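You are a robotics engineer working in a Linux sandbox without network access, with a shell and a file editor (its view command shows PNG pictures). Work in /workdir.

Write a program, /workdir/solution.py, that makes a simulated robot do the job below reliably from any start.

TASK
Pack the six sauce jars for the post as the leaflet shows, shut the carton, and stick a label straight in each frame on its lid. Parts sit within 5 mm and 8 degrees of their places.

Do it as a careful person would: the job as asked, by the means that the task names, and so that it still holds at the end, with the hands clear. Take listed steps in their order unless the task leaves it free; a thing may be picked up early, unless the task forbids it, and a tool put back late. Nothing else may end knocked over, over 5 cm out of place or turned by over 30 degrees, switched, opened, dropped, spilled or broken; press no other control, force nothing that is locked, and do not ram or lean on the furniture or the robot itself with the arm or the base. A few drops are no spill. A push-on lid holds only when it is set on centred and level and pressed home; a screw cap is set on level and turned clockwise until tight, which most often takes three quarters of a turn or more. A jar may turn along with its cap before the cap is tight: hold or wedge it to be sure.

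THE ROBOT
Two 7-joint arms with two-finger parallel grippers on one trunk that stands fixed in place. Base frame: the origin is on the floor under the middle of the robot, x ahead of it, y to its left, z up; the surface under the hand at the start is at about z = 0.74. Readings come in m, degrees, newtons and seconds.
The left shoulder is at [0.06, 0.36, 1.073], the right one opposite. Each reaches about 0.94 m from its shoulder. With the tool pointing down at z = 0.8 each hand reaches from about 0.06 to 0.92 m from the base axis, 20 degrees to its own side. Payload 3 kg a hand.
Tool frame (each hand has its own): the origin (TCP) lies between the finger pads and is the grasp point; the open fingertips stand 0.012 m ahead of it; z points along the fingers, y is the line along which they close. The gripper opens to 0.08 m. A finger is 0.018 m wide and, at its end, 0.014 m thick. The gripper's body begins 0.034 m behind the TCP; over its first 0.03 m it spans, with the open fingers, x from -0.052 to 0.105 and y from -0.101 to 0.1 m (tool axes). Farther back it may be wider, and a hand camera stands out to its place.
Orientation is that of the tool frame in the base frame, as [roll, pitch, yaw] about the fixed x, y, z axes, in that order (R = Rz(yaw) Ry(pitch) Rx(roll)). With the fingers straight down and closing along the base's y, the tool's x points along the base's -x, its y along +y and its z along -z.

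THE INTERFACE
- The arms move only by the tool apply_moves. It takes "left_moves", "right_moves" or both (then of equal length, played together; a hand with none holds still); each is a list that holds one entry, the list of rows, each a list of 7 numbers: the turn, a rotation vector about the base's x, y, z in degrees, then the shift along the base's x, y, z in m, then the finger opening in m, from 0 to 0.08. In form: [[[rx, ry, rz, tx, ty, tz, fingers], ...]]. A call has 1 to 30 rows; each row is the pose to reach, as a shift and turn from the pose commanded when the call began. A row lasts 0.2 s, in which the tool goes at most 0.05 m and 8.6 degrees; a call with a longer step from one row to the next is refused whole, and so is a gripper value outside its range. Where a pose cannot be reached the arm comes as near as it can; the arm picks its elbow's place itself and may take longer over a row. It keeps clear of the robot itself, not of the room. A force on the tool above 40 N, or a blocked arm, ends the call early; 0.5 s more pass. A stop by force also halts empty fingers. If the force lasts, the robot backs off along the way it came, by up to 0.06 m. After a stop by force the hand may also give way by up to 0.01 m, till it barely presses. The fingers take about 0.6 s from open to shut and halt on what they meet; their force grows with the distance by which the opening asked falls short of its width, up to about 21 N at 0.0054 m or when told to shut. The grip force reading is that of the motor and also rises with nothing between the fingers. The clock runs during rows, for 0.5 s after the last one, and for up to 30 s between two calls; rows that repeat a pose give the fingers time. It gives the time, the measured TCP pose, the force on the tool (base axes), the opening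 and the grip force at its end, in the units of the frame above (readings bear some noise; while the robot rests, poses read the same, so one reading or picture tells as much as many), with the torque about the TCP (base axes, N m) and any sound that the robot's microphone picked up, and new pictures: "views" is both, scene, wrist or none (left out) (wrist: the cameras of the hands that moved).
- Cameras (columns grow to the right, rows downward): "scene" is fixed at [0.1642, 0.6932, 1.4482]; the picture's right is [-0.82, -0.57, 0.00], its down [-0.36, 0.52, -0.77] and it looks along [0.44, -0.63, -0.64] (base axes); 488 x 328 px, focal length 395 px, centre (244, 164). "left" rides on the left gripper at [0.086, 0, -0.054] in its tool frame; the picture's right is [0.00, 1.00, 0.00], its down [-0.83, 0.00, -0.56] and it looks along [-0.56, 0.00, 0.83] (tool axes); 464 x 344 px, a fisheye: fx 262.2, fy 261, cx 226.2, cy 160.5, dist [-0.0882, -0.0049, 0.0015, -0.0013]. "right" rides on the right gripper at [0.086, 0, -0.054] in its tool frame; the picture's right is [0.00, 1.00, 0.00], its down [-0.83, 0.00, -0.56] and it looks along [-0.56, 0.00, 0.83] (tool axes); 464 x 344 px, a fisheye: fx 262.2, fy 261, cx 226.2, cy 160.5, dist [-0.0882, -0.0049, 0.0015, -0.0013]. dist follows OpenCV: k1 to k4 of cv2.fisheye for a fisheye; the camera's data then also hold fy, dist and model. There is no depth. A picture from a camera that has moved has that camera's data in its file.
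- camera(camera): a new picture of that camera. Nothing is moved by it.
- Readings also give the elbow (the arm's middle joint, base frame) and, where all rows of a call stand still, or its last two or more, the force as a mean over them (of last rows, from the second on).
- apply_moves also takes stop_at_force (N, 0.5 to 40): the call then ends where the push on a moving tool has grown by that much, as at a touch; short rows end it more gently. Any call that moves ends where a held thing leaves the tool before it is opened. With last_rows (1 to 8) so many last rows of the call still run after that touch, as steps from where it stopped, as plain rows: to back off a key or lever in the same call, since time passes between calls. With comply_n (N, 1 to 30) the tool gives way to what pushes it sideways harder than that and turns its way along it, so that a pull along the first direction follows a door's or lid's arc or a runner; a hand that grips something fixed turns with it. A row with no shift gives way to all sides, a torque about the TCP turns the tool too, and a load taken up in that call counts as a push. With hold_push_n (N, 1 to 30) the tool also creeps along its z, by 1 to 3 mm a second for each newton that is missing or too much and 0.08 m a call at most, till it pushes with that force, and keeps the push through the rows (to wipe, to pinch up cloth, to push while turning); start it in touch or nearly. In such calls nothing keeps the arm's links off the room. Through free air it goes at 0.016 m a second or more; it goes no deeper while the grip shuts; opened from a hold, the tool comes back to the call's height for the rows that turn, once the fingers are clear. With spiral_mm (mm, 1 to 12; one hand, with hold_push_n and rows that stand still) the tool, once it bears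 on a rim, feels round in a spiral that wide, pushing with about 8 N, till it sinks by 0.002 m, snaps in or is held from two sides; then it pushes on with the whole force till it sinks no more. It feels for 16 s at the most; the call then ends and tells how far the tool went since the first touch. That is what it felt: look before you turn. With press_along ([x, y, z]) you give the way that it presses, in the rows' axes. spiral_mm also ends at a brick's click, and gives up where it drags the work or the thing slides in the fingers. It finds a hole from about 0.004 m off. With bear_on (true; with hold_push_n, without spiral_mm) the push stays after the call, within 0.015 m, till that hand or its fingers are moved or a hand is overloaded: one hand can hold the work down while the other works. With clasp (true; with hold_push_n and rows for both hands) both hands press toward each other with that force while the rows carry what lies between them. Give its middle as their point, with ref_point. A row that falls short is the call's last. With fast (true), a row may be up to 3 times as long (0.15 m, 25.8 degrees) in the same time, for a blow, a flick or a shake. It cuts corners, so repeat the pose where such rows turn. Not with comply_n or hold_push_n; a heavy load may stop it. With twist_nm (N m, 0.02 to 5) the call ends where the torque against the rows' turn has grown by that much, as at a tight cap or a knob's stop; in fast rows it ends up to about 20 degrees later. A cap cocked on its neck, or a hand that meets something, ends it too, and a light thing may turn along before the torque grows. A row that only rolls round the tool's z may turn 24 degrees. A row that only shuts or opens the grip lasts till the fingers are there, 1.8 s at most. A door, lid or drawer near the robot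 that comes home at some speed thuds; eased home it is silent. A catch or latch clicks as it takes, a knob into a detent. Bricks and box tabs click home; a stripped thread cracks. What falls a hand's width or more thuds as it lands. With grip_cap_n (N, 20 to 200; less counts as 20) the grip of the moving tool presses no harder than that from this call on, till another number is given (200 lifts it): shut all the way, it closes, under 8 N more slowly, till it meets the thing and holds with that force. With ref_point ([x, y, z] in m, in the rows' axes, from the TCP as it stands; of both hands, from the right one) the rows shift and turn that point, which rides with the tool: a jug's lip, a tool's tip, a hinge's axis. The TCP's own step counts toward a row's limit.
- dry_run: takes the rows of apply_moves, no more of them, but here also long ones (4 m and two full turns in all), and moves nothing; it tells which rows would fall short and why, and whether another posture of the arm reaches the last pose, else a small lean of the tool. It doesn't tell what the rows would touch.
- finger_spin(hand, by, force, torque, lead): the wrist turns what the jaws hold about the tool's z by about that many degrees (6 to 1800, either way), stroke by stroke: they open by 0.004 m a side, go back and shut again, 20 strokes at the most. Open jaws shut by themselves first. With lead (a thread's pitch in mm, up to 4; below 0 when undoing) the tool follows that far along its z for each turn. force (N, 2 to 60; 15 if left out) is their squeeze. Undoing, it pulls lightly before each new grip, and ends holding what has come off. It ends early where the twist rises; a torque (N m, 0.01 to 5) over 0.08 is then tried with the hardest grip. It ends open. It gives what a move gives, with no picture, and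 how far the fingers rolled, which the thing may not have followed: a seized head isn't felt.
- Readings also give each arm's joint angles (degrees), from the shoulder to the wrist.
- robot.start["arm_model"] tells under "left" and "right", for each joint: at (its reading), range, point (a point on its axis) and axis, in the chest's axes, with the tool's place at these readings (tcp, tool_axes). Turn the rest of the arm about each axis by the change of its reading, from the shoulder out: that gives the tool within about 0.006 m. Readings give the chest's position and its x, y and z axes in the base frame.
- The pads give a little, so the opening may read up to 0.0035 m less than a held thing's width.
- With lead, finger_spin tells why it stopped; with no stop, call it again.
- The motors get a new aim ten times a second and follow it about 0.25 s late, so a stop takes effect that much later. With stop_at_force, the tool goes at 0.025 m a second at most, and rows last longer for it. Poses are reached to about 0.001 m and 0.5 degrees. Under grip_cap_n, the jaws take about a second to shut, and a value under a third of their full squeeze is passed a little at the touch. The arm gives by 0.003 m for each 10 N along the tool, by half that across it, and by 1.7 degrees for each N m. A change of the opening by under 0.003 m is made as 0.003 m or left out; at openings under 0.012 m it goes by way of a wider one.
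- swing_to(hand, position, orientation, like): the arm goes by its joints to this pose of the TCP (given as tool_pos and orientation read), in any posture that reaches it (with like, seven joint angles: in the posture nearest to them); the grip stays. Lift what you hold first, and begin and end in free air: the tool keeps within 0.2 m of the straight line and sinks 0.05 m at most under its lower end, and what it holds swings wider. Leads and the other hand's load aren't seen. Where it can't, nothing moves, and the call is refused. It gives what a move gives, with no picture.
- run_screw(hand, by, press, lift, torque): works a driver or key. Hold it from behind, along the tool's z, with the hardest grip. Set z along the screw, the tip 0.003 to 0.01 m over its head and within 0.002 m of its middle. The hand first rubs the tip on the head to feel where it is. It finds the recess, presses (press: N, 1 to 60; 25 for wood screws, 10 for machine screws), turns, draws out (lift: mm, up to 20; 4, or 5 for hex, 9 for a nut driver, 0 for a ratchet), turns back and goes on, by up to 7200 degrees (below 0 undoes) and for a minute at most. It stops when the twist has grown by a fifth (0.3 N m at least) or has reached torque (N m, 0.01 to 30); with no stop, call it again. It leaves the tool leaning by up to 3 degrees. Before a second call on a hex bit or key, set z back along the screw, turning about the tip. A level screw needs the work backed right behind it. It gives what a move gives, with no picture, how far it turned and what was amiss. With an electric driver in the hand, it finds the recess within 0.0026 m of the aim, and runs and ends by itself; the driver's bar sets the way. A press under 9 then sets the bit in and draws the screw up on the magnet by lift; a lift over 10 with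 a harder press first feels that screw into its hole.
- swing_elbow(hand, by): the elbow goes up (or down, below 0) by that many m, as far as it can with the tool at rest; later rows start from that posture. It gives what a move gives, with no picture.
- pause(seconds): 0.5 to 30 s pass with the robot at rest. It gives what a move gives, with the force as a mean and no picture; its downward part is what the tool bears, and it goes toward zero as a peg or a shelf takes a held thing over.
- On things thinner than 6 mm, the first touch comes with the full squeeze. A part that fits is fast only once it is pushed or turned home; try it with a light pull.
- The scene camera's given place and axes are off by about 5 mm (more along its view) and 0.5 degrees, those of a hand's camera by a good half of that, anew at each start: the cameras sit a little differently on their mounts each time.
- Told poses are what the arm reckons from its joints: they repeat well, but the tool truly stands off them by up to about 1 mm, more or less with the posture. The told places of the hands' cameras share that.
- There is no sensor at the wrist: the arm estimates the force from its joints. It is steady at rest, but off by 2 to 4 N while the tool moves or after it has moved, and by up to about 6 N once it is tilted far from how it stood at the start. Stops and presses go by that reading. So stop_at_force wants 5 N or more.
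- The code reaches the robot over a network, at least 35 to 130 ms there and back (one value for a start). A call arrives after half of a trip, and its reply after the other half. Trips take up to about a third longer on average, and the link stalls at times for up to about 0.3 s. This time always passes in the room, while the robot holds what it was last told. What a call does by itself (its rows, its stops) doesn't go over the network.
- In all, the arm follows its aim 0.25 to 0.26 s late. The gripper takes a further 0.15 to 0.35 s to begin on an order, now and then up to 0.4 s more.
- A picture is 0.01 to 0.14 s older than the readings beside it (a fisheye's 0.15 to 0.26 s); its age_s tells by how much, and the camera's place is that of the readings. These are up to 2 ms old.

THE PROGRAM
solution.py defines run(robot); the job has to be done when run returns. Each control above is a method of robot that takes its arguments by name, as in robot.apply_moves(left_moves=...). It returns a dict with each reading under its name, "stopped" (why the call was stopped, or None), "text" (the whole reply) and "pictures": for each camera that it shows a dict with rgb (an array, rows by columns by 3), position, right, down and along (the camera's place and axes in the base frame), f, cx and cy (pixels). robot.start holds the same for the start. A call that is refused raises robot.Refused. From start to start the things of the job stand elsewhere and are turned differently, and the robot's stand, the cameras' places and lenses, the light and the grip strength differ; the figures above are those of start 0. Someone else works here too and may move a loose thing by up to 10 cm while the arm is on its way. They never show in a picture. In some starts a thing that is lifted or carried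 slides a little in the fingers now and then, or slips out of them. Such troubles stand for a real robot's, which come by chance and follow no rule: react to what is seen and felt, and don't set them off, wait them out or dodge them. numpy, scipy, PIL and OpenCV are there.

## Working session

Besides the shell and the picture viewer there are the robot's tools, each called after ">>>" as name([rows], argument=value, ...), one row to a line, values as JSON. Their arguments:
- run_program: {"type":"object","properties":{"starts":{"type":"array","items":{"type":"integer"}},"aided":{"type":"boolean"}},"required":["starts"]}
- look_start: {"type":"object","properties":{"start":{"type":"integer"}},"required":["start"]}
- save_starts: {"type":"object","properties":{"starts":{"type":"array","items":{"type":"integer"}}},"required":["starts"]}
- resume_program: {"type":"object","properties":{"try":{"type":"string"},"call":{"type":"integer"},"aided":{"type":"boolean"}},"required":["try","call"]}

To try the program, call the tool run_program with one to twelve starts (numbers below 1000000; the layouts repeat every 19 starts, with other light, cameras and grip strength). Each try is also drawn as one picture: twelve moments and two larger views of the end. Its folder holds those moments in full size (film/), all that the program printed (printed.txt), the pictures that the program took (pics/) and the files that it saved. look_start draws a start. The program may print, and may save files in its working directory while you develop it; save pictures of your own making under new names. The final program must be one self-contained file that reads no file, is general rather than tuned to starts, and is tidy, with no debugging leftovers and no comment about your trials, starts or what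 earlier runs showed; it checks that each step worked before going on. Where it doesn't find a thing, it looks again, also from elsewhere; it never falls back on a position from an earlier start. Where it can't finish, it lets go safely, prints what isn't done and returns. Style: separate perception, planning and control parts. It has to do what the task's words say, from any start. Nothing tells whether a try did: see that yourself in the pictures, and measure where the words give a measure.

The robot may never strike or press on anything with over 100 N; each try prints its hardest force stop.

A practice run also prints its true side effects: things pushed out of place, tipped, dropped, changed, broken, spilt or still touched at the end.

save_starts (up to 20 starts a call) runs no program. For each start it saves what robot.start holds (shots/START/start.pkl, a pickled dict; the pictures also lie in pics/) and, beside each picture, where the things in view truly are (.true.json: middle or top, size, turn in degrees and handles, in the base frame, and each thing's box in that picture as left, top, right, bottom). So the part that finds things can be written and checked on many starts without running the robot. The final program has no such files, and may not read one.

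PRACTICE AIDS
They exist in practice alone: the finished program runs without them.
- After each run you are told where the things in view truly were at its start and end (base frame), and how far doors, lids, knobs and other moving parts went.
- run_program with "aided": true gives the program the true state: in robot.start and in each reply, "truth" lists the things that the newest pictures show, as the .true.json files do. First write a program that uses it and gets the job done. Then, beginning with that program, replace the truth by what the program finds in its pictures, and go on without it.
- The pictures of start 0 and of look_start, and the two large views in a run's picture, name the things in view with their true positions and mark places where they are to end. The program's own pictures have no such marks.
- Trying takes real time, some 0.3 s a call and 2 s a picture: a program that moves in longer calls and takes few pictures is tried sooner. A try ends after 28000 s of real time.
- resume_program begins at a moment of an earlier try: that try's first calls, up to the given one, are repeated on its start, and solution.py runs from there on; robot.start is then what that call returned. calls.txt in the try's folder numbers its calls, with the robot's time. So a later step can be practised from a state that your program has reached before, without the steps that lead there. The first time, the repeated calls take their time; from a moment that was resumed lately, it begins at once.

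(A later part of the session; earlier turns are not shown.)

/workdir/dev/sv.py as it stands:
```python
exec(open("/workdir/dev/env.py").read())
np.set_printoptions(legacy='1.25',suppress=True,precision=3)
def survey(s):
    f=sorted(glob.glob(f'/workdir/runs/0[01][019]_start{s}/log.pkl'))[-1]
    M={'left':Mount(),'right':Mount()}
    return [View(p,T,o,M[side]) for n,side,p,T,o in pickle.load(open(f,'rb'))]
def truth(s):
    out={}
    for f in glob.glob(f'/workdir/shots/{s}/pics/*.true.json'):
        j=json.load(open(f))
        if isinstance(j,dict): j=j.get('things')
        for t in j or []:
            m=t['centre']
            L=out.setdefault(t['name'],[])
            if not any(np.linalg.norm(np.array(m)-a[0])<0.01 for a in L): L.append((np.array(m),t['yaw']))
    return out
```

```bash
cd /workdir; cat dev/p2_things.py dev/p2b_bench.py
```

```text
# ---------------------------------------------------------------------------
# Perception 2: the things of this job (x runs along a thing, y away from its front)
# ---------------------------------------------------------------------------

BENCH = 0.74
BENCH_AREA = (0.14, -0.56), (1.06, 0.62)


def carton_shape():
    shape = Shape("carton", 180)
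    shape.rectangle(96, 65, 46, "light|brown", (22, 16))
    shape.rectangle(93, 62, 46, "light|brown", (22, 16), sense=-1)
    shape.rectangle(100, 69, 24, "brown", (12, 8))
    shape.rectangle(100, 69, 0, "brown", (12, 8))
    for side in (-1, 1):
        shape.box((-96, 96), (side * 62, side * 65), (0, 46))
        shape.box((side * 93, side * 96), (-65, 65), (0, 46))
        shape.box((-100, 100), (side * 65, side * 69), (0, 24))
        shape.box((side * 96, side * 100), (-69, 69), (0, 24))
    shape.patch("brown", 0.5, 42, border(94, 63))
    shape.patch("brown", 0.5, 12, border(96, 65))
    shape.patch("brown", -0.5, 46, border(107, 76))
    shape.patch("brown", -0.3, 0, border(109, 78))
    return shape


def pad_shape():
    shape = Shape("foam pad", 180)
    shape.rectangle(86, 60, 10, "light", (20, 14))
    for y in (-31, 31):
        shape.circle(14, 10, "light", 14, sense=-1, y=y)
    shape.box((-86, 86), (-60, 60), (0, 10))
    shape.patch("white", 0.6, 10, border(79, 53))
    shape.patch("white", -0.6, 10, border(93, 67))
    shape.patch("white", 0.3, 10, round_about(21) + (0, 31), round_about(21) - (0, 31))
    shape.patch("white", -0.3, 8, round_about(6) + (0, 31), round_about(6) - (0, 31))
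    return shape


def divider_shape(name, half):
    shape = Shape(name, 180)
    for side in (-1, 1):
        shape.line((-half, side * 1.5, 34), (half, side * 1.5, 34), -side * Y, "light|brown", int(half / 3.5))
        shape.line((-half, side * 1.5, 0), (half, side * 1.5, 0), Z, "brown", int(half / 7))
        shape.line((side * half, 0, 0), (side * half, 0, 34), -side * X, "brown", 6)
        shape.line((side * half, -1.5, 34), (side * half, 1.5, 34), -side * X, "light|brown", 2)
    shape.box((-half, half), (-1.5, 1.5), (0, 34))
    return shape


def rack_shape():
    """The block in whose slots the dividers stand; it is known by them."""
    shape = Shape("rack", 360)
    for divider, offset in RACK_SLOTS:
        shape.include(divider, offset)
    shape.box((-35, 35), (-60, 60), (0, 17))
    shape.patch("brown", 0.3, 15, area((-28, 28), (-54, 54)))
    shape.patch("brown", 0.4, 26, area((-60, -40), (-42, 0), 42), area((40, 60), (-42, 0), 42))
    shape.patch("brown", 0.4, 26, area((-88, -44), (42, 42)), area((44, 88), (42, 42)))
    shape.patch("brown", -0.6, 26, area((-92, -70), (-42, 0), 21), area((70, 92), (-42, 0), 21),
                area((-104, -100), (36, 48)), area((100, 104), (36, 48)))
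    shape.patch("brown", -0.5, 15, area((-80, 80), (72, 72)), area((-60, 60), (-72, -72)))
    return shape


def sleeve_shape():
    shape = Shape("net sleeve", 0)
    shape.circle(25, 46.3, "pink", 28, rod=1.8)
    shape.circle(25, 46.3, "pink", 28, rod=-1.8)
    shape.circle(26.8, 1.5, "pink", 20)
    shape.drum(24.5, 0, 43)
    shape.top(round_about(26.5, 30), 48)
    shape.patch("pink", 1.0, 46, round_about(25, 40))
    shape.patch("pink", -0.5, 46, round_about(34, 40))
    shape.patch("pink", -0.3, 46, round_about(15))
    return shape


def jar_shape():
    shape = Shape("sauce jar", 0)
    shape.circle(21.2, 69.5, "gold", 32)
    shape.circle(21.5, 59, "gold", 24, inward=Z)
    shape.circle(22, 2.5, "red", 20, inward=Z)
    for side in (-1, 1):
        shape.line((0, 0, 58), (0, 0, 70), X, "gold", 2, rod=side * 21.3)
        shape.line((0, 0, 40), (0, 0, 58), X, "red", 3, rod=side * 22)
    shape.drum(20.8, 1, 69)
    shape.top(np.vstack([round_about(22), round_about(12, 12)]), 70)
    shape.patch("gold", 1.0, 68, round_about(16), round_about(8, 12))
    shape.patch("gold", -0.7, 70, round_about(31))
    return shape


def lid_shape():
    shape = Shape("lid", 180)
    shape.rectangle(100, 69, 67, "light|brown", (22, 16))
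    shape.rectangle(100, 69, 0, "brown", (14, 10))
    for side in (-1, 1):
        shape.rectangle(32, 48.75, 67, "line", (6, 9), x=side * 55)
        shape.line((0, -36, 96.5), (0, 36, 96.5), X, "red", 8, rod=side * 5)
    shape.box((-100, 100), (-69, 69), (0, 67))
    shape.box((-4, 4), (-47, 47), (92.5, 100.5))
    shape.patch("brown", 0.6, 66, border(93, 62))
    shape.patch("brown", -0.6, 67, border(108, 77))
    shape.patch("red", 0.6, 96, area((0, 0), (-36, 36)))
    return shape


def label_shape(name, hue):
    shape = Shape(name, 180)
    shape.rectangle(25, 40, 0, "light" if hue == "white" else "red", (10, 16))
    shape.box((-25, 25), (-40, 40), (-0.2, 0))
    shape.patch(hue, 1.0, 0, border(20, 35))
    shape.patch(hue, -0.8, 0, border(31, 46))
    return shape


def feeder_shape():
    """The dark block on which the labels wait; the origin is midway between them."""
    shape = Shape("label feeder", 360)
    for label, offset in FEEDER_SPOTS:
        shape.include(label, offset)
    shape.box((-76, 76), (-13, 50), (0, 85))
    shape.patch("red", 0.7, 86, border(20, 35) + (40, 0))
    shape.patch("red", -0.5, 86, border(31, 46) + (40, 0))
    shape.patch("white", 0.4, 86, border(20, 35) - (40, 0))
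    shape.patch("white", -0.6, 85, area((-9, 9), (-8, 40)), area((-66, 66), (45, 45)))
    return shape


def leaflet_shape():
    """A sheet leaning back from its lower edge, known by the two lowest drawings."""
    shape = Shape("leaflet", 360)
    back, rise = np.cos(np.radians(60)), np.sin(np.radians(60))
    for up, left, right in ((38, -140, -70), (60, -140, -125), (22, 56, 144), (78, 56, 144)):
        shape.patch("brown", 0.25, up * rise, area((left, right), (up * back,) * 2))
    shape.patch("red", 0.25, 50 * rise, area((118, 134), (50 * back,) * 2))
    shape.patch("brown", -0.6, 50 * rise, *(area(xs, (50 * back,) * 2) for xs in ((-195, -160), (-45, 40), (160, 195))))
    sheet = area((-212, 212), (0, 310), 8)
    shape.top(sheet * (1, back), sheet[:, 1] * rise + 4)
    return shape


LONG, SHORT = divider_shape("long divider", 92), divider_shape("short divider", 61)
FRAGILE, ADDRESS = label_shape("fragile label", "red"), label_shape("address label", "white")
RACK_SLOTS = (LONG, (0, 42, 7)), (SHORT, (0, 0, 7)), (SHORT, (0, -42, 7))
FEEDER_SPOTS = (FRAGILE, (40, 0, 86)), (ADDRESS, (-40, 0, 86))
CARTON, PAD, SLEEVE, JAR, LID = carton_shape(), pad_shape(), sleeve_shape(), jar_shape(), lid_shape()
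RACK, FEEDER, LEAFLET = rack_shape(), feeder_shape(), leaflet_shape()


# ---------------------------------------------------------------------------
# Perception 3: what stands where
# ---------------------------------------------------------------------------

class Setback(Exception):
    """A step went wrong in a way that another try may mend."""


class Unfinished(Exception):
    """The job cannot be finished."""


SURE = 0.55         # share of a thing's marks that must lie on edges for it to count as seen
FEW_MARKS = 12
WIDE_FIT = (12, 8, 5, 3, 2, 1.5, 1.5)


def is_seen(thing):
    return thing.support >= SURE and thing.marks_seen >= FEW_MARKS


def facing_away(pose):
    """Of a pose and its half turn, the one whose y axis points away from the robot or to its right."""
    return pose if abs(wrap(yaw_of(pose) + 110)) < 90 else pose @ turn(Z, 180)


def hand_as_thing(tool, opening):
    """A hand that blocks the other camera's sight."""
    shape = Shape("hand", 360)
    shape.boxes = hand_blocks(opening) + [(np.array([80, 0, -70]) * MM, np.array([30, 20, 32]) * MM)]
    return Thing(shape, tool)


class Bench:
    """The things in their last seen poses. A packed thing keeps its pose in the carton's frame."""

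    CENSUS = (LID, 1), (CARTON, 1), (PAD, 1), (RACK, 1), (FEEDER, 1), (LEAFLET, 1), (SLEEVE, 6), (JAR, 6)

    def __init__(self):
        self.things, self.packed = [], {}
        self.vacated = []       # poses on the bench from which something was taken

    def one(self, shape):
        return next(thing for thing in self.things if thing.shape is shape)

    def loose(self, shape):
        return [thing for thing in self.things if thing.shape is shape and thing not in self.packed]

    def besides(self, *excluded):
        return [thing for thing in self.things if thing not in excluded]

    def mark_packed(self, thing):
        self.packed[thing] = inverse(self.one(CARTON).pose) @ thing.pose

    def follow_carton(self):
        for thing, offset in self.packed.items():
            thing.pose = self.one(CARTON).pose @ offset

    def taken(self, place, seeker=None):
        """Whether a place lies within a box or a round thing that is already known."""
        for thing in self.besides(seeker, *self.packed):
            local = np.abs(apply(inverse(thing.pose), place)[:2])
            if thing.shape in (LID, CARTON) and (local < np.array([110, 80]) * MM).all():
                return True
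            if thing.shape in (SLEEVE, JAR) and np.linalg.norm(local) < 30 * MM:
                return True
        return False

    def _best_matches(self, survey, shape, z, count, seeker=None):
        """Things of a shape where its hues fit best, ranked by hues and edges together."""
        found = [(score, pose) for score, pose in survey.candidates(shape, z, count + 30)
                 if not self.taken(pose[:3, 3], seeker)][:count + 2]
        ranked = []
        for score, pose in found:
            halves = [Thing(shape, pose @ turn(Z, half)) for half in ((0, 180) if shape is RACK else (0,))]
            for thing in halves:
                fit([thing], survey.views, others=self.besides(seeker))
            best = max(halves, key=lambda thing: thing.support)
            ranked.append((score + 0.5 * best.support, best))
        return [thing for _, thing in sorted(ranked, key=lambda pair: -pair[0])[:count]]

    def take_stock(self, views):
        """Find everything in pictures of the whole bench; returns the things that remain doubtful."""
        self.things = []
        survey = Survey(views, *BENCH_AREA)
        for shape, count in self.CENSUS:
            if shape is LEAFLET:
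                self.things.append(Thing(shape, survey.candidates(shape, BENCH, 1, np.arange(-150.0, -29, 3))[0][1]))
            else:
                self.things += self._best_matches(survey, shape, BENCH, count)
            if shape is PAD:
                fit(self.things, views, mounts=list({view.mount: None for view in views}))
                survey = Survey(views, *BENCH_AREA)
        for thing in self.things:
            if thing.shape in (LID, CARTON):
                thing.pose = facing_away(thing.pose)
        return [thing for thing in self.things if thing.shape is not LEAFLET and not is_seen(thing)]

    def add_contents(self):
        """The dividers stand in the rack, and the labels lie on the feeder."""
        for holder, slots in ((RACK, RACK_SLOTS), (FEEDER, FEEDER_SPOTS)):
            self.things += [Thing(shape, self.one(holder).pose @ shift(*np.array(offset) * MM))
                            for shape, offset in slots]

    def confirm(self, thing, views, freedom=ON_BENCH, blockers=()):
        """Refine a thing's pose; if the pictures do not bear it out, leave it as it was."""
        before = thing.pose
        for reaches in (WIDE_FIT[2:], WIDE_FIT):
            fit([thing], views, freedom, [*self.things, *blockers], reaches)
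            if is_seen(thing):
                self.follow_carton()
                return True
            thing.pose = before
        return False

    def search(self, thing, views, radius):
        """Look for a thing within a radius of its last place; its front stays on the same side."""
        if not thing.shape.patches:
            return False
        middle = thing.place[:2]
        survey = Survey(views, np.maximum(middle - radius, BENCH_AREA[0]), np.minimum(middle + radius, BENCH_AREA[1]))
        for match in self._best_matches(survey, thing.shape, thing.place[2], 1, thing):
            if is_seen(match):
                turned = wrap(yaw_of(match.pose) - yaw_of(thing.pose), thing.shape.period or 1e-6)
                thing.pose = upright(*match.place, yaw_of(thing.pose) + turned)
                self.follow_carton()
                return True
        return False

    def refit_held(self, thing, base, views, freedom, blockers=()):
        """Fit a held thing together with the thing it goes into, allowing for a slide in the fingers."""
        starts, best = (thing.pose, base.pose), None
        for down, along, pitch in itertools.product((0, 7, 14), (0, -7, 7), (0, -8, 8)):
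            thing.pose, base.pose = starts[0] @ shift(along * MM, 0, -down * MM) @ turn(Y, pitch), starts[1]
            fit([thing, base], views, [freedom, spread(3, 3, 0, 0, 0, 2)], [*self.things, *blockers], WIDE_FIT[1:])
            if best is None or thing.support > best[0] + 0.05:
                best = thing.support, thing.marks_seen, thing.pose, base.support, base.marks_seen, base.pose
            if best[0] > 0.75:
                break
        thing.support, thing.marks_seen, thing.pose, base.support, base.marks_seen, base.pose = best
        if not is_seen(thing):
            thing.pose = starts[0]
        if not is_seen(base):
            base.pose = starts[1]
```

```bash
cd /workdir; cat dev/p3_plan.py
```

```text
# ---------------------------------------------------------------------------
# Planning 1: reach, clearance and routes
# ---------------------------------------------------------------------------

SIDES = "left", "right"
SHOULDERS = {"left": np.array([0.06, 0.36, 1.073]), "right": np.array([0.06, -0.36, 1.073])}
ROLL_MIDDLE = {"left": -45.0, "right": 45.0}        # of the last joint, from the arm's bearing
CAMERA_PLACE, CAMERA_AXIS = np.array([0.086, 0, -0.054]), np.array([-0.563, 0, 0.826])
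WIDE_OPEN = 0.08
HAND_EXTRAS = np.array([(87, 0, 20, 20, -38), (50, 0, 20, 12, -55),         # camera and its stalk
                        (-41, 0, 11, 22, -38), (-13, 0, 65, 78, -108)]) * MM    # plug and wrist


def tool_pose(place, yaw=0.0, lean=(0, 0, 0)):
    """Fingers down and turned by yaw, then leant by a rotation vector."""
    return shift(*place) @ turn(lean, 1.0) @ turn(Z, yaw) @ DOWN


def bearing(side, place):
    way = place - SHOULDERS[side]
    return np.degrees(np.arctan2(way[1], way[0]))


def split_pose(side, pose):
    """Place, yaw and lean of a tool pose; the yaw lies within the range of the last joint."""
    axis = np.cross(-Z, pose[:3, 2])
    lean = unit(axis) * np.degrees(np.arctan2(np.linalg.norm(axis), -pose[2, 2]))
    middle = bearing(side, pose[:3, 3] - 0.2 * pose[:3, 2]) + ROLL_MIDDLE[side]
    return np.r_[pose[:3, 3], middle + wrap(yaw_of(turn(lean, -1.0) @ pose @ DOWN) - middle), lean]


def steps_between(side, start, goal, stride, spin):
    """Even steps to the goal, none longer than stride (m) and spin (degrees)."""
    first = split_pose(side, start)
    change = split_pose(side, goal) - first
    count = max(np.linalg.norm(change[:3]) / stride, (abs(change[3]) + np.linalg.norm(change[4:])) / spin, 1)
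    shares = np.linspace(0, 1, 1 + int(np.ceil(count)))[1:]
    return [tool_pose(part[:3], part[3], part[4:]) for part in first + shares[:, None] * change]


def roll_of(side, pose):
    """How far the last joint is turned from the middle of its range."""
    return split_pose(side, pose)[3] - bearing(side, pose[:3, 3] - 0.2 * pose[:3, 2]) - ROLL_MIDDLE[side]


def reach_margin(side, pose):
    """How far a pose lies within the arm's reach, in m; a degree of roll counts as 2 mm."""
    axis = pose[:3, 2]
    flange = pose[:3, 3] - 0.207 * axis - SHOULDERS[side]
    wrist = flange - 0.088 * unit(flange - (flange @ axis) * axis)
    return min(0.712 - np.linalg.norm(wrist), np.linalg.norm(wrist[:2]) - 0.195,
               (148 - abs(roll_of(side, pose))) * 2 * MM)


def hand_columns(opening, load=None):
    """The hand and its load as columns that reach back along the tool: middle x y, half x y, front z."""
    columns = [(*middle[:2], *half[:2], middle[2] + half[2]) for middle, half in hand_blocks(opening)]
    columns += list(HAND_EXTRAS)
    if load is not None:
        shape, grip = load
        points = apply(grip, np.vstack([shape.tops, shape.tops * (1, 1, 0)]))
        low, high = points.min(axis=0), points.max(axis=0)
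        columns.append((*(low + high)[:2] / 2, *(high - low)[:2] / 2, high[2]))
    return np.array(columns)


class Obstacles:
    """Points on the tops of things."""

    def __init__(self, things):
        clouds = [apply(thing.pose, thing.shape.tops) for thing in things]
        self.count, self.points = len(clouds), np.vstack([np.zeros((0, 3)), *clouds])
        self.owners = np.repeat(np.arange(self.count), [len(cloud) for cloud in clouds]).astype(int)

    def gaps(self, pose, columns):
        """The gap between the hand and each thing, 0.1 m at most."""
        near = (np.abs(self.points[:, :2] - pose[:2, 3]) < 0.22).all(axis=1)
        local = apply(inverse(pose), self.points[near])[:, None]
        sideways = (np.abs(local[..., :2] - columns[:, :2]) - columns[:, 2:4]).max(axis=-1)
        gaps = np.full(self.count + 1, 0.1)
        np.minimum.at(gaps, self.owners[near], np.maximum(sideways, local[..., 2] - columns[:, 4]).min(axis=1))
        return gaps


def strain(side, poses, columns, obstacles):
    """How awkward it is to hold the hand in these poses; endless if it cannot be done."""
    margin = min(reach_margin(side, pose) for pose in poses)
    if margin < 0:
        return np.inf
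    gaps = np.min([obstacles.gaps(pose, columns) for pose in poses], axis=0)
    if gaps.min() < 1.5 * MM:
        return np.inf
    roll = roll_of(side, poses[0]) + ROLL_MIDDLE[side]
    return 2 * np.exp(-gaps / (4 * MM)).sum() + np.exp(-margin / (15 * MM)) + 0.08 * (roll / 90) ** 2


def plan_route(side, start, goal, columns, obstacles):
    """Waypoints that rise, cross and sink, as low and direct as clearance and reach allow."""
    best, best_cost, best_gap = None, np.inf, 0.0
    detours = itertools.product(np.arange(0, 0.2, 0.015), (0, 0.06, 0.12, 0.18, -0.08))
    for rise, pull in sorted(detours, key=lambda detour: 2 * detour[0] + abs(detour[1])):
        if 2 * rise + abs(pull) >= best_cost:
            break
        height = max(start[2, 3], goal[2, 3]) + rise
        first, last = (raised(pose, height - pose[2, 3]) for pose in (start, goal))
        corners = [first, last]
        if pull:
            far = max(first[0, 3], last[0, 3]) - pull
            corners[1:1] = [shift(x=-pull if pull < 0 else min(far - pose[0, 3], 0)) @ pose for pose in corners]
        path = [first] + [pose for a, b in zip(corners, corners[1:]) for pose in steps_between(side, a, b, 0.02, 10)]
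        gap = min(obstacles.gaps(pose, columns).min() for pose in path)
        margin = min(reach_margin(side, pose) for pose in path)
        cost = 2 * rise + abs(pull) + 40 * max(14 * MM - gap, 0) + 20 * max(-margin, 0)
        if cost < best_cost:
            best, best_cost, best_gap = corners + [goal], cost, gap
    if best_gap < 1 * MM:
        raise Setback("there is no clear way for the hand")
    return best


def camera_aimed(target, distance, heading, lean):
    """The tool pose whose camera faces the heading and looks straight at the target."""
    pose = turn(Z, heading) @ turn(Y, -lean) @ DOWN
    return shift(*(target - apply(pose, CAMERA_PLACE + distance * CAMERA_AXIS))) @ pose


def plan_viewpoint(side, target, distance, swing, obstacles):
    """A pose from which to look at a place, swung round it from the arm's own side; or None."""
    options = []
    for lean, more in itertools.product((0, -12, 12, -24, 24), (1.0, 1.25, 1.5)):
        pose = camera_aimed(target, distance * more, bearing(side, target) + swing, lean)
        if pose[2, 3] > BENCH + 0.12:
            cost = strain(side, [pose], hand_columns(WIDE_OPEN), obstacles)
            options.append((cost + 0.1 * (lean / 12) ** 2 + more, pose))
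    cost, pose = min(options, key=lambda option: option[0])
    return pose if np.isfinite(cost) else None


def plan_watch(side, carton, height):
    """Where the idle hand's camera sees both a side and an end of the carton."""
    sense = 1 if side == "right" else -1
    heading = sense * np.clip(45 + wrap(sense * yaw_of(carton.pose), 90), 42, 62)
    return camera_aimed(carton.place + height * Z, 0.39, heading, 21)


def rest_pose(side):
    return tool_pose((0.42, 0.50 if side == "left" else -0.46, 1.04))


def sweep_poses(side):
    """Poses from which the two hand cameras together see the whole bench."""
    stops = {"left": ((0.43, 0.25, 10), (0.58, 0.10, 5), (0.72, 0.34, 0)),
             "right": ((0.41, -0.18, 10), (0.72, -0.20, 0), (0.56, -0.30, 5))}
    return [tool_pose((x, y, 1.045), 0, lean * Y) for x, y, lean in stops[side]]


# ---------------------------------------------------------------------------
# Planning 2: how each part is taken, and where it goes
# ---------------------------------------------------------------------------

@dataclass
class Handling:
    """How a kind of part is handled; lengths are in m."""

    grasps: list            # tool poses in the part's frame, each with a price
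    turns: tuple            # turns about its upright axis that make no difference
    approach: float         # finger openings: coming in, holding, letting go
    squeeze: float
    release: float
    width: tuple            # the range of the opening's reading while it is held
    mouth: float            # height above its seat at which it starts to enter
    push: float             # force (N) that ends the way in
    slack: np.ndarray       # how it may shift in the fingers
    watched: bool           # whether the other hand's camera helps to aim it


def grasp(height, along=0.0, yaw=0.0, tilt=0.0):
    return shift(along * MM, 0, height * MM) @ turn(Z, yaw) @ turn(Y, tilt) @ DOWN


def round_grasps(height):
    return [(grasp(height + abs(tilt) / 15, tilt=tilt), abs(tilt) / 40) for tilt in (0, -8, 8, -16, 16, -24, 24, -32, 32)]


def divider_grasps(offsets):
    return [(grasp(height, sense * along), (height - 30) / 8 + along / 150)
            for along in offsets for sense in (-1, 1) for height in (30, 33, 36)]


ANY_TURN, HALF_TURN = tuple(range(0, 360, 15)), (0, 180)
PINCHED = spread(3, 0.4, 3, 0.4, 3, 0.4)
HANDLING = {
    PAD: Handling([(grasp(15), 0), (grasp(17), 0.2), (grasp(18.5), 0.6)], HALF_TURN, 0.048, 0.024, 0.046,
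                  (0.015, 0.040), 0.042, 7, spread(2, 1, 2, 1.5, 2, 2), True),
    LONG: Handling(divider_grasps((0, 14, 50, 68)), HALF_TURN, 0.018, 0.0, 0.018,
                   (0.0012, 0.005), 0.032, 8, PINCHED, True),
    SHORT: Handling(divider_grasps((17, 28, 40)), HALF_TURN, 0.018, 0.0, 0.018,
                    (0.0012, 0.005), 0.034, 8, PINCHED, True),
    SLEEVE: Handling(round_grasps(50), ANY_TURN, 0.068, 0.045, 0.060,
                     (0.040, 0.056), 0.034, 7, spread(3, 1, 3, 1, 3, 0), False),
    JAR: Handling(round_grasps(65), ANY_TURN, 0.060, 0.030, 0.054,
                  (0.038, 0.047), 0.048, 7, spread(3, 0.4, 3, 0.5, 3, 0), False),
    LID: Handling([(grasp(96, yaw=yaw), 0) for yaw in (90, -90)], (0,), 0.040, 0.0, 0.040,
                  (0.007, 0.014), 0.022, 15, spread(1.5, 3, 2, 2, 2, 0.5), True),
}
PAD_SEAT, LONG_SEAT, LID_SEAT = shift(z=4 * MM), shift(z=14 * MM), shift(z=24 * MM)
SHORT_SEATS = [upright(x * MM, 0, 14 * MM, 90) for x in (-31.5, 31.5)]
CELL_SEATS = [shift(x * MM, y * MM, 14 * MM) for x in (-63, 0, 63) for y in (31.5, -31.5)]
LABEL_FRAMES = (ADDRESS, shift(-55 * MM, 0, 67.2 * MM)), (FRAGILE, shift(55 * MM, 0, 67.2 * MM))


@dataclass
class Transfer:
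    """An arm, a grasp, and the part's turn when it is taken."""

    side: str
    grasp: np.ndarray
    turn: float
    cost: float


def best_turn(side, pose, tool_in_part, turns, opening, obstacles):
    """The least strain of a grasp on a part at a pose, and the part's turn that gives it."""
    columns = hand_columns(opening)
    tools = [pose @ turn(Z, angle) @ tool_in_part for angle in turns]
    return min((strain(side, [tool, raised(tool, 0.03), raised(tool, 0.09)], columns, obstacles), angle)
               for tool, angle in zip(tools, turns))


def plan_transfer(thing, goal, others, busy_side):
    """The easiest way for one hand, best the busy one, to take a thing and set it at the goal; or None."""
    way, obstacles, best = HANDLING[thing.shape], Obstacles(others), None
    for (tool_in_part, price), side in itertools.product(way.grasps, SIDES):
        price += 0.2 * (side != busy_side) + 0.4 * ((thing.place[1] > goal[1, 3] - 0.08) != (side == "left"))
        if best and price >= best.cost:
            continue
        taking, angle = best_turn(side, thing.pose, tool_in_part, way.turns, way.approach, obstacles)
        if price + taking >= (best.cost if best else np.inf):
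            continue
        cost = price + taking + best_turn(side, goal, tool_in_part, way.turns, way.release, obstacles)[0]
        if cost < (best.cost if best else np.inf):
            best = Transfer(side, tool_in_part, angle, cost)
    return best


def misfit(shape, pose, wanted):
    """The largest sideways and upward miss of a part's underside, and its lean from the wanted pose."""
    offset = inverse(wanted) @ pose
    if shape.period == 0:
        points = np.zeros((1, 3))
    else:
        points = shape.tops * (1, 1, 0)
    miss = apply(offset, points) - points
    return np.linalg.norm(miss[:, :2], axis=1).max(), miss[:, 2].max(), lean_of(offset)


# ---------------------------------------------------------------------------
# Planning 3: peeling a label off by its free end, and laying it down
# ---------------------------------------------------------------------------

class LabelMoves:
    """Tool poses in a label's frame (mm). The fingers slope down towards it and close on its faces.

    The label bends at two creases; its first third, the tab, juts out from the feeder.
    A skew swings the hand sideways in the label's plane, away from what stands near.
    """

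    HALF, THIRD, BITE = 40.0, 26.7, 4.0     # the tab's end lies BITE behind the TCP
    JAW, LAYING_SLOPE = 44.0, 65.0

    def __init__(self, side, slope, skew):
        self.side, self.slope, self.skew = side, slope, skew
        corner = 9 * abs(np.sin(np.radians(skew))) + 12 * (np.cos(np.radians(skew)) - 1)
        self.flip = turn(Z, 0 if side == "left" else 180) @ shift(z=-corner * MM) @ turn(Y, skew)
        self.along = np.array([np.cos(np.radians(slope)), -np.sin(np.radians(slope))])
        self.across = np.array([-self.along[1], self.along[0]])

    def for_laying(self):
        return LabelMoves(self.side, self.LAYING_SLOPE, self.skew)

    def tool(self, point, slope=None):
        slope = self.slope if slope is None else slope
        return shift(0, point[0] * MM, point[1] * MM) @ turn(X, 90 - slope) @ DOWN @ self.flip

    @property
    def grip(self):
        """The pose of a straight, held label in the tool frame."""
        return inverse(self.tool((self.BITE - self.HALF, 0), 0))

    def under_tab(self, bend, jaw, back=0.0, up=0.0):
        """The lower finger under the end of the tab, which is bent up by so many degrees."""
        end = np.array([-np.cos(np.radians(bend)), np.sin(np.radians(bend))]) * self.THIRD
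        end += (self.THIRD - self.HALF - back, up)
        return self.tool(end + self.BITE * self.along + jaw / 2 * self.across)

    def peeled(self, angle, up=0.0):
        """Holding the tab while the rest rises at an angle from the label's far end."""
        crease = np.array([-np.cos(np.radians(angle)), np.sin(np.radians(angle))]) * 2 * self.THIRD
        return self.tool(crease + (self.HALF, up) - (self.THIRD - self.BITE) * self.along)

    def letting_go(self, back, up):
        """The shift that frees the tab from the lower finger."""
        return shift(0, *(7 * self.across + (-back, 2 + up)) * MM)

    def dab(self, third, height):
        return LabelMoves(self.side, 90, 0).tool((third * self.THIRD, 12 + height))


def plan_label(label, frame, others):
    """The moves with the least strain that bring a label from the feeder into its frame; or None."""
    obstacles, options = Obstacles(others), []
    for side, slope, skew in itertools.product(SIDES, (60, 55, 65, 50, 45, 40), (0, -8, 8, -16, 16, -24, 24)):
        taking = LabelMoves(side, slope, skew)
        laying = taking.for_laying()
        cost = strain(side, [label.pose @ taking.under_tab(0, taking.JAW, back) for back in (14, 0)],
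                      hand_columns(taking.JAW * MM), obstacles)
        cost += strain(side, [label.pose @ taking.peeled(slope, up) for up in (0, 40)], hand_columns(0), obstacles)
        cost += strain(side, [frame @ laying.peeled(angle) for angle in (8, laying.slope)], hand_columns(0), obstacles)
        options.append((cost + abs(slope - 60) / 15 + abs(skew) / 40, taking))
    cost, taking = min(options, key=lambda option: option[0])
    return taking if np.isfinite(cost) else None
```

```bash
cd /workdir; cat dev/p4_control.py dev/p5_job.py
```

```text
# ---------------------------------------------------------------------------
# Control: one arm with its fingers and its camera
# ---------------------------------------------------------------------------

CRUISE, CARRY, SLOW, CREEP = (0.04, 8), (0.025, 6), (0.005, 2), (0.0012, 1)     # m and degrees a row


class Arm:
    ROWS = 30

    def __init__(self, robot, side):
        self.robot, self.side, self.mount = robot, side, Mount()
        self._read(robot.start)
        self.aim, self.asked = self.pose, self.opening      # what was last commanded
        self.load = self.grip = self.width = None           # the held thing, its pose in the tool frame, its width

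    def _read(self, reply):
        self.pose = shift(*reply[self.side + "_tool_pos"])
        self.pose[:3, :3] = Rotation.from_euler("xyz", reply[self.side + "_orientation"], degrees=True).as_matrix()
        self.opening, self.squeeze = reply[self.side + "_opening"], reply[self.side + "_gripper_force"]
        self.stopped = reply["stopped"] or ""

    def _play(self, poses, openings, **options):
        """One call. Rows count from the commanded pose, which is tracked here."""
        rows = [[*Rotation.from_matrix(pose[:3, :3] @ self.aim[:3, :3].T).as_rotvec(degrees=True),
                 *(pose[:3, 3] - self.aim[:3, 3]), opening] for pose, opening in zip(poses, openings)]
        reply = self.robot.apply_moves(**{self.side + "_moves": [np.array(rows).tolist()]}, **options)
        self._read(reply)
        self.asked = openings[-1]
        fell_short = "out of reach" in reply["text"]
        lag = twist_of(inverse(poses[-1]) @ self.pose)
        self.aim = self.pose if self.stopped or fell_short else nudged(poses[-1], 0.3 * lag)
        if self.load is not None:
            self.load.pose = self.pose @ self.grip
        if fell_short and np.linalg.norm(lag[:3]) > 3 * MM:
            raise Setback("a pose was out of reach")

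    def move(self, *goals, pace=CRUISE, opening=None, guard=None):
        """Go through the goals. With a guard (N), stop at a touch and return False."""
        opening = self.asked if opening is None else opening
        path, last = [], self.aim
        for goal in goals:
            if np.abs(goal - last).max() > 1e-4:
                path += steps_between(self.side, last, goal, *pace) + [goal] * (pace in (CRUISE, CARRY))
            last = goal
        path += [last] * (1 if pace in (CRUISE, CARRY) else 2)
        while path:
            part = path[:self.ROWS]
            self._play(part, [opening] * len(part), **({"stop_at_force": guard} if guard else {}))
            done = len(part)
            if self.load is not None and not self.holds():
                raise Setback(f"the {self.load.shape.name} slipped out of the fingers")
            if "left the tool" in self.stopped:         # also said when a soft thing merely settles
                done = 1 + int(np.argmin([np.abs(pose - self.pose).max() for pose in part]))
                path[done:done + 1] = steps_between(self.side, self.aim, path[min(done, len(path) - 1)], *pace)
            elif self.stopped and guard:
                return False
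            elif self.stopped:
                raise Setback("the hand met something on its way")
            path = path[done:]
        return True

    def move_fingers(self, poses, opening):
        """Open or shut while passing through poses that lie close together."""
        for _ in range(2):
            self._play(poses, [opening] * len(poses))
            if not self.stopped:
                return
            poses = [poses[-1]] * 2

    def set_fingers(self, opening):
        self.move_fingers([self.aim] * 2, opening)

    def take(self, thing, grip, width):
        """Note what the shut fingers should now hold; returns whether they do."""
        self.load, self.grip, self.width = thing, grip, width
        if not self.holds():
            self.load = None
        return self.load is not None

    def holds(self):
        return self.width[0] <= self.opening <= self.width[1] and self.squeeze > 0.8

    def let_go(self, opening):
        self.load = None
        self.set_fingers(opening)

    def columns(self, opening=None):
        load = None if self.load is None else (self.load.shape, self.grip)
        return hand_columns(max(self.opening, opening or 0.0), load)

    def look(self):
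        picture = self.robot.camera(camera=self.side)["pictures"][self.side]
        return View(picture, self.pose, self.opening, self.mount)


# ---------------------------------------------------------------------------
# The job
# ---------------------------------------------------------------------------

TRIES = 5
LOOK_HEIGHT = BENCH + 0.125


class Packer:
    def __init__(self, robot):
        self.arms = {side: Arm(robot, side) for side in SIDES}
        self.bench = Bench()
        self.busy = self.arms["left"]

    def other(self, arm):
        return self.arms[SIDES[arm.side == "left"]]

    # ----- getting about

    def travel(self, arm, goal, opening=None):
        obstacles = Obstacles(self.bench.besides(arm.load))
        route = plan_route(arm.side, arm.aim, goal, arm.columns(opening), obstacles)
        arm.move(*route, pace=CRUISE if arm.load is None else CARRY, opening=opening)

    def rest(self, arm):
        if np.abs(arm.aim - rest_pose(arm.side)).max() > 0.02:
            self.travel(arm, rest_pose(arm.side), WIDE_OPEN)

    def use(self, side):
        """The arm on this side, once the other one is out of its way."""
        self.busy = self.arms[side]
        self.rest(self.other(self.busy))
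        return self.busy

    # ----- looking

    def sweep(self):
        views = []
        for side in SIDES:
            arm = self.use(side)
            for pose in sweep_poses(side):
                self.travel(arm, pose, WIDE_OPEN)
                views.append(arm.look())
        return views

    def view_of(self, arm, place, distance, swing):
        """A list with one picture of a place, or with none if the arm cannot get there."""
        pose = plan_viewpoint(arm.side, place, distance, swing, Obstacles(self.bench.besides(arm.load)))
        if pose is None:
            return []
        self.travel(arm, pose, WIDE_OPEN if arm.load is None else None)
        return [arm.look()]

    def nearer_arm(self, place):
        return self.use(min(SIDES, key=lambda side: abs(np.linalg.norm(place - SHOULDERS[side]) - 0.55)))

    def take_stock(self):
        views = self.sweep()
        for _ in range(3):
            doubtful = self.bench.take_stock(views)
            if not doubtful:
                break
            for thing in doubtful[:3]:
                views += self.view_of(self.nearer_arm(thing.place), thing.place, 0.28, 0)
        self.bench.add_contents()

    def calibrate(self, side):
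        """Learn how the hand's camera sits, from pictures of the foam pad taken from three sides."""
        arm, pad = self.use(side), self.bench.one(PAD)
        for _ in range(TRIES):
            views = [view for swing in (-70, 0, 70) for view in self.view_of(arm, pad.place, 0.22, swing)]
            before = pad.pose, arm.mount.pose
            fit([pad], views, others=self.bench.things, reaches=WIDE_FIT, mounts=[arm.mount])
            if pad.support > 0.85:
                return
            pad.pose, arm.mount.pose = before
            self.locate(arm, pad)
        raise Unfinished(f"the {side} camera could not be calibrated")

    def locate(self, arm, thing):
        """Find a thing from where the arm is, else from elsewhere. Returns the picture if the first one did."""
        view = arm.look()
        if self.bench.confirm(thing, [view]) or self.bench.search(thing, [view], 0.15):
            return view
        for swing in (0, -60, 60):
            views = self.view_of(arm, thing.place, 0.32, swing)
            if views and (self.bench.confirm(thing, views) or self.bench.search(thing, views, 0.22)):
                return None
        if arm.load is None and self.bench.search(thing, self.sweep(), 1.0):
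            return None
        raise Unfinished(f"the {thing.shape.name} cannot be found")

    # ----- taking and placing

    def pick(self, thing, goal):
        """Take a thing in a grasp that also suits its goal; returns the arm, or None if there is no such grasp."""
        way, view = HANDLING[thing.shape], None
        for _ in range(TRIES):
            plan = plan_transfer(thing, goal, self.bench.besides(thing), self.busy.side)
            if plan is None:
                return None
            arm = self.use(plan.side)
            tool = thing.pose @ turn(Z, plan.turn) @ plan.grasp
            above = raised(tool, max(LOOK_HEIGHT - tool[2, 3], 0.06))
            if view is not None and flat_distance(arm.pose, above) < 0.02 and (arm.pose[:3, 0] @ above[:3, 0]) > 0.9:
                break
            self.travel(arm, above, way.approach)
            view = self.locate(arm, thing)
        else:
            raise Setback(f"the {thing.shape.name} does not stay in one place")

        thing.pose = thing.pose @ turn(Z, plan.turn)
        before = thing.pose
        arm.move(raised(tool, above[2, 3] - tool[2, 3]), raised(tool, 0.028), pace=CARRY)
        views = [arm.look()]
        if not self.bench.confirm(thing, views) or flat_distance(before, thing.pose) > 4 * MM:
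            raise Setback(f"the {thing.shape.name} is no longer under the hand")
        self.bench.confirm(thing, views + [view])
        tool = thing.pose @ plan.grasp
        if not arm.move(raised(tool, 0.026), tool, pace=SLOW, guard=7):
            raise Setback(f"the fingers met something at the {thing.shape.name}")
        arm.set_fingers(way.squeeze)
        if not arm.take(thing, inverse(plan.grasp), way.width):
            raise Setback(f"the fingers did not get hold of the {thing.shape.name}")
        if thing.place[2] < BENCH + MM:
            self.bench.vacated.append(thing.pose)
        arm.move(raised(arm.aim, 0.02), pace=SLOW)
        return arm

    def aim_at(self, arm, base, seat, height, watcher):
        """Bring the held part right over its seat, by pictures that show both."""
        part, way = arm.load, HANDLING[arm.load.shape]
        for _ in range(4):
            arm.move(raised(base.pose @ seat, height) @ inverse(arm.grip), pace=SLOW, guard=7)
            views, blockers = [arm.look()], []
            if watcher:
                views.append(watcher.look())
                views[-1].doubt = OTHER_ARM_SPREAD
            self.bench.refit_held(part, base, views, way.slack, blockers)
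            if not is_seen(part) or not is_seen(base):
                raise Setback(f"the {part.shape.name} cannot be seen over its place")
            self.bench.follow_carton()
            arm.grip = inverse(arm.pose) @ part.pose
            aside, _, lean = misfit(part.shape, part.pose, base.pose @ seat)
            if aside < 1.0 * MM and lean < 1.5:
                return

    def insert(self, arm, base, seat):
        """Carry the held part to its seat on the base, and lower it till it is home."""
        part, way, carton = arm.load, HANDLING[arm.load.shape], self.bench.one(CARTON)
        clear = max(way.mouth, BENCH + (0.084 if part.shape in (JAR, LID) else 0.062) - (base.pose @ seat)[2, 3]) + 0.016
        for _ in range(TRIES):
            cost, angle = best_turn(arm.side, base.pose @ seat, inverse(arm.grip), way.turns, way.release,
                                    Obstacles(self.bench.besides(part)))
            if not np.isfinite(cost):
                raise Setback(f"the hand cannot bring the {part.shape.name} to its place")
            above = raised(base.pose @ seat @ turn(Z, angle), clear) @ inverse(arm.grip)
            if flat_distance(arm.pose, above) < 0.01 and abs(arm.pose[2, 3] - above[2, 3]) < 0.05:
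                break
            self.travel(arm, above)
            if part.shape is not LID:
                self.locate(arm, carton)
        seat = seat @ turn(Z, angle)
        watcher = self.other(arm) if way.watched else None
        if watcher:
            self.travel(watcher, plan_watch(watcher.side, carton, 0.05), WIDE_OPEN)
        self.aim_at(arm, base, seat, clear, watcher)
        for _ in range(TRIES):
            self.aim_at(arm, base, seat, way.mouth + 0.005, watcher)
            home = base.pose @ seat @ inverse(arm.grip)
            if arm.move(raised(home, way.mouth - 0.006), pace=CREEP, guard=way.push):
                if arm.move(raised(home, 0.005), pace=(0.003, 1), guard=way.push):
                    arm.move(raised(home, -0.002), pace=CREEP, guard=way.push)
            if arm.pose[2, 3] - home[2, 3] < 0.003:
                break
            arm.move(raised(arm.pose, way.mouth + 0.008 - (arm.pose[2, 3] - home[2, 3])), pace=SLOW)
        else:
            raise Setback(f"the {part.shape.name} does not go in")
        part.pose = base.pose @ seat
        arm.let_go(way.release)
        arm.move(raised(arm.aim, 0.02), pace=SLOW)
        arm.move(raised(arm.aim, 0.05), pace=CARRY)
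        return seat, watcher

    def check_seat(self, arm, part, base, seat, watcher):
        views = [arm.look()] + ([watcher.look()] if watcher else [])
        if watcher:
            views[-1].doubt = OTHER_ARM_SPREAD
            self.rest(watcher)
        self.bench.refit_held(part, base, views, spread(2, 2, 2, 2, 2, 2 * (part.shape.period > 0)))
        self.bench.follow_carton()
        aside, high, lean = misfit(part.shape, part.pose, base.pose @ seat)
        if not is_seen(part) or aside > 4.5 * MM or high > 4 * MM:
            raise Unfinished(f"the {part.shape.name} does not sit in its place")
        self.bench.mark_packed(part)

    def back_off(self, arm):
        """After a setback: rise clear with what is still held, or with open fingers."""
        if arm.load is not None and not arm.holds():
            arm.load = None
        if arm.load is None and arm.opening < 0.05:
            arm.set_fingers(min(arm.opening + 0.014, WIDE_OPEN))
        arm.move(raised(arm.pose, max(LOOK_HEIGHT - arm.pose[2, 3], 0.01)), pace=SLOW)

    def pack(self, shape, seat, base=None):
        """Put the nearest loose thing of a shape at its seat in the carton."""
        carton = self.bench.one(CARTON)
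        base = base or carton
        for _ in range(TRIES):
            try:
                part = self.busy.load or min(self.bench.loose(shape), key=lambda thing: flat_distance(thing.pose, carton.pose))
                arm = self.busy if self.busy.load else self.pick(part, base.pose @ seat)
                if arm is None:
                    raise Unfinished(f"no hand can bring the {shape.name} to its place")
                self.check_seat(arm, part, base, *self.insert(arm, base, seat))
                return part
            except Setback as setback:
                print(f"Trying again: {setback}.")
                self.back_off(self.busy)
                self.rest(self.other(self.busy))
        raise Unfinished(f"the {shape.name} could not be put in its place")

    # ----- labels

    def peel(self, label, frame):
        feeder = self.bench.one(FEEDER)
        others = self.bench.besides(feeder, *self.bench.loose(ADDRESS), *self.bench.loose(FRAGILE))
        for _ in range(TRIES):
            moves = plan_label(label, frame, others)
            if moves is None:
                raise Unfinished(f"no hand can reach the {label.shape.name}")
            arm, before = self.use(moves.side), label.pose
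            self.travel(arm, label.pose @ moves.under_tab(0, moves.JAW, 14, 50), moves.JAW * MM)
            if self.locate(arm, label) and flat_distance(before, label.pose) < 6 * MM:
                break
        start, jaw, slope = label.pose, moves.JAW, moves.slope
        if not arm.move(*(start @ moves.under_tab(0, jaw, back, up) for back, up in ((14, 45), (14, 0), (2, 0))),
                        pace=SLOW, guard=7):
            raise Setback(f"the fingers met something at the {label.shape.name}")
        bend = slope - 10
        arm.move(*(start @ moves.under_tab(angle, jaw) for angle in np.arange(10, bend + 1, 5)), pace=(0.003, 2))
        arm.move_fingers([start @ moves.under_tab(bend + more, gap) for more, gap in ((2, 36), (4, 28), (5, 20), (5, 20))], 0.02)
        arm.move_fingers([start @ moves.under_tab(bend + more, gap) for more, gap in ((7, 10), (10, 0), (10, 0), (10, 0))], 0.0)
        arm.set_fingers(0.0)
        if not arm.take(label, moves.grip, (0.0002, 0.002)):
            raise Setback(f"the fingers did not get hold of the {label.shape.name}")
        arm.move(*(start @ moves.peeled(angle) for angle in np.arange(10, slope + 1, 5)),
                 start @ moves.peeled(slope, 30), pace=(0.004, 2))
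        return arm, moves.for_laying()

    def lay(self, arm, moves, offset):
        label, lid = arm.load, self.bench.one(LID)
        self.travel(arm, lid.pose @ offset @ moves.peeled(moves.slope, 20))
        self.locate(arm, lid)
        frame = lid.pose @ offset
        watcher = self.other(arm)
        self.travel(watcher, plan_watch(watcher.side, lid, 0.08), WIDE_OPEN)
        watcher.look()
        arm.move(*(frame @ moves.peeled(moves.slope, up) for up in (12, 0)),
                 *(frame @ moves.peeled(angle) for angle in (55, 45, 35, 25, 15, 8)), pace=(0.004, 2))
        arm.move(frame @ moves.peeled(0, -4), pace=(0.001, 1), guard=7)
        arm.load, pressed = None, inverse(frame) @ arm.pose
        arm.move(arm.aim)
        arm.move_fingers([frame @ moves.letting_go(0, 0) @ pressed] * 3, 0.014)
        arm.move(frame @ moves.letting_go(10, 4) @ pressed, pace=(0.002, 1))
        arm.move(*(frame @ moves.letting_go(30, up) @ pressed for up in (12, 45)), pace=(0.004, 1))
        for third in (1, 0, -1):
            arm.move(frame @ moves.dab(third, 25), frame @ moves.dab(third, 6), pace=CARRY, opening=0.0)
            arm.move(frame @ moves.dab(third, -6), pace=CREEP, guard=10)
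            arm.move(frame @ moves.dab(third, 25), pace=SLOW)
        arm.move(frame @ moves.dab(0, 60), pace=CARRY)
        label.pose = frame
        views = [arm.look(), watcher.look()]
        views[-1].doubt = OTHER_ARM_SPREAD
        self.rest(watcher)
        self.bench.confirm(lid, views)
        self.bench.confirm(label, views)
        self.bench.mark_packed(label)

    def stick(self, shape, offset):
        label, lid = self.bench.one(shape), self.bench.one(LID)
        arm, moves = self.peel(label, lid.pose @ offset)
        self.lay(arm, moves, offset)

    # ----- the leaflet's steps

    def steps(self):
        """Does the job; yields the name of each step before it begins."""
        yield "finding the things"
        self.take_stock()
        for side in reversed(SIDES):
            self.calibrate(side)
        yield "the foam pad"
        self.pack(PAD, PAD_SEAT)
        yield "the long divider"
        self.pack(LONG, LONG_SEAT)
        yield "the short dividers"
        for seat in SHORT_SEATS:
            self.pack(SHORT, seat)
        yield "the net sleeves"
        sleeves = [self.pack(SLEEVE, seat) for seat in CELL_SEATS]
        yield "the jars"
        for sleeve in sleeves:
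            self.pack(JAR, np.eye(4), sleeve)
        yield "the lid"
        self.pack(LID, LID_SEAT)
        yield "the labels"
        for shape, offset in LABEL_FRAMES:
            self.stick(shape, offset)


def run(robot):
    packer, step = Packer(robot), None
    try:
        for step in packer.steps():
            print(f"Step: {step}.")
        print("The parcel is packed, shut and labelled.")
    except (Setback, Unfinished) as trouble:
        print(f"Not done: {step} and what follows, as {trouble}.")
    for arm in packer.arms.values():
        packer.rest(arm)
```

```bash
cd /workdir; cat dev/tail.py dev/see.py
```

```text
# ---- development logging ----
import pickle, time, sys
import builtins
_TR=open('trace.txt','w')
def print(*a,**k):
    builtins.print(*a,file=_TR,flush=True)
    if not str(a[0]).startswith(('  ','Step')): builtins.print(*a)
_LOG=[]; _T={'t':0.0,'truth':{}}
def _desc(T):
    e=Rotation.from_matrix(T[:3,:3]).as_euler('xyz',degrees=True)
    return '[%.1f %.1f %.1f | %.1f %.1f %.1f]'%(*(T[:3,3]*1000),*e)
def _caller(n=2):
    f=sys._getframe(n); out=[]
    while f and len(out)<3:
        if not f.f_code.co_name.startswith(('_','<')): out.append(f.f_code.co_name)
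        f=f.f_back
    return '<'.join(out)
_play0=Arm._play
def _play(self,poses,openings,**kw):
    rb=self.robot; box={}
    class R:
        def apply_moves(s,**k):
            box['r']=rb.apply_moves(**k); _T['n']=_T.get('n',0)+1; return box['r']
    self.robot=R()
    try: _play0(self,poses,openings,**kw)
    finally:
        self.robot=rb
        if 'r' in box:
            r=box['r']; s=self.side; _T['t']=r['t']
            extra=[l[:170] for l in r['text'].split('\n') if l and not l.startswith(('left_','right_','t:','chest','stops so far','truth','left joints allow','right joints allow'))]
            print(f"  #{_T['n']} t{r['t']} {s[0]} {_caller()} n{len(poses)} {_desc(self.pose)} e{np.round((self.pose[:3,3]-poses[-1][:3,3])*1000,1).tolist()} F{r[s+'_wrist_force']} op{self.opening} gf{self.squeeze} el{np.round(r[s+'_elbow'],2).tolist()} {extra or ''}")
Arm._play=_play
_look0=Arm.look
def _look(self):
    r=self.robot.camera(camera=self.side); _T['n']=_T.get('n',0)+1
    v=View(r['pictures'][self.side],self.pose,self.opening,self.mount); v.index=len(_LOG)
    P=_T.get('packer')
    _LOG.append((_caller(),self.side,r['pictures'][self.side],self.pose,self.opening,self.mount.pose.copy(),[(t.shape.name,t.pose.copy()) for t in P.bench.things],r.get('truth')))
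    if r.get('truth'): _T['truth']=r['truth']
    print(f"  #{_T['n']} PIC {v.index} {self.side[0]} {_caller()}")
    return v
Arm.look=_look
def _true(thing):
    name={'carton':'jar carton','lid':'carton lid'}.get(thing.shape.name,thing.shape.name)
    c=[t for t in _T['truth'] or [] if t['name']==name and 'centre' in t]
    if not c: return ''
    mid=apply(thing.pose,[0,0,{'lid':0.051}.get(thing.shape.name,thing.shape.tops[:,2].max()/2)])
    t=min(c,key=lambda t:np.linalg.norm(np.array(t['centre'])-mid))
    return ' TRUE-est %s yaw %.1f'%(np.round((np.array(t['centre'])-mid)*1000,1).tolist(),wrap(t.get('yaw',0)-yaw_of(thing.pose),180) if thing.shape.period else 0)
def _wrap(name):
    f=getattr(Bench,name)
    def g(self,thing,*a,**k):
        before=thing.pose.copy(); r=f(self,thing,*a,**k)
        for t in [thing]+([a[0]] if name=='refit_held' else []):
            print(f"    {name} {t.shape.name} -> {r} sup {t.support:.2f}/{t.marks_seen} {_desc(t.pose)}"+(f" moved {_desc(inverse(before)@t.pose)}" if t is thing else '')+_true(t))
        return r
    setattr(Bench,name,g)
for _n in ('confirm','search','refit_held'): _wrap(_n)
_misfit0=misfit
def misfit(shape,pose,wanted):
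    r=_misfit0(shape,pose,wanted); print(f"    misfit {shape.name} {_caller()} aside {r[0]*1000:.1f} high {r[1]*1000:.1f} lean {r[2]:.1f} {_desc(inverse(wanted)@pose)}"); return r
_init0=Packer.__init__
def _init(self,robot): _init0(self,robot); _T['packer']=self
Packer.__init__=_init
_cal0=Packer.calibrate
def _cal(self,side):
    if side=='right':
        for t in self.bench.things: print('    stock',t.shape.name,f'{t.support:.2f}',_desc(t.pose))
    _cal0(self,side); print('    mount',side,_desc(self.arms[side].mount.pose),self.bench.one(PAD).support)
Packer.calibrate=_cal
_run0=run
def run(robot):
    np.set_printoptions(legacy='1.25',suppress=True)
    try: _run0(robot)
    except Exception:
        import traceback; print(traceback.format_exc()[-900:])
    finally: pickle.dump(_LOG,open('log.pkl','wb')); print('cpu',time.process_time())
# see.py RUN scale idx...  draws the believed things (as of the next picture when idx ends with +) on logged pictures
exec(open('dev/sv.py').read())
SH={s.name:s for s in (CARTON,PAD,RACK,SLEEVE,JAR,LID,FEEDER,LEAFLET,LONG,SHORT,FRAGILE,ADDRESS)}
def load(run): return pickle.load(open(glob.glob(f'/workdir/runs/{run}/log.pkl')[0],'rb'))
def view_at(L,i):
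    n,side,p,T,o,m,ths,tr=L[i]; M=Mount(); M.pose=m; return View(p,T,o,M)
def things_at(L,i): return [Thing(SH[n],p.copy()) for n,p in L[i][6]]
if __name__=='__main__' and sys.argv[0].endswith('see.py'):
    L=load(sys.argv[1]); sc=float(sys.argv[2]); ims=[]
    for a in sys.argv[3:]:
        i=int(a.rstrip('+-')); v=view_at(L,i); ths=[] if a.endswith('-') else things_at(L,min(i+a.count('+'),len(L)-1))
        im=draw(v,[t for t in ths if len(t.shape.points) and t.shape not in (RACK,FEEDER)],ths,scale=2,crop=False)
        im=cv2.resize(im,None,fx=sc/2,fy=sc/2,interpolation=cv2.INTER_AREA)
        cv2.putText(im,f'{i} {L[i][0]} {L[i][1][0]}',(5,16),0,0.5,(0,255,255),1); ims.append(im)
    sheet(ims,'tmp/a.png',1900)
```

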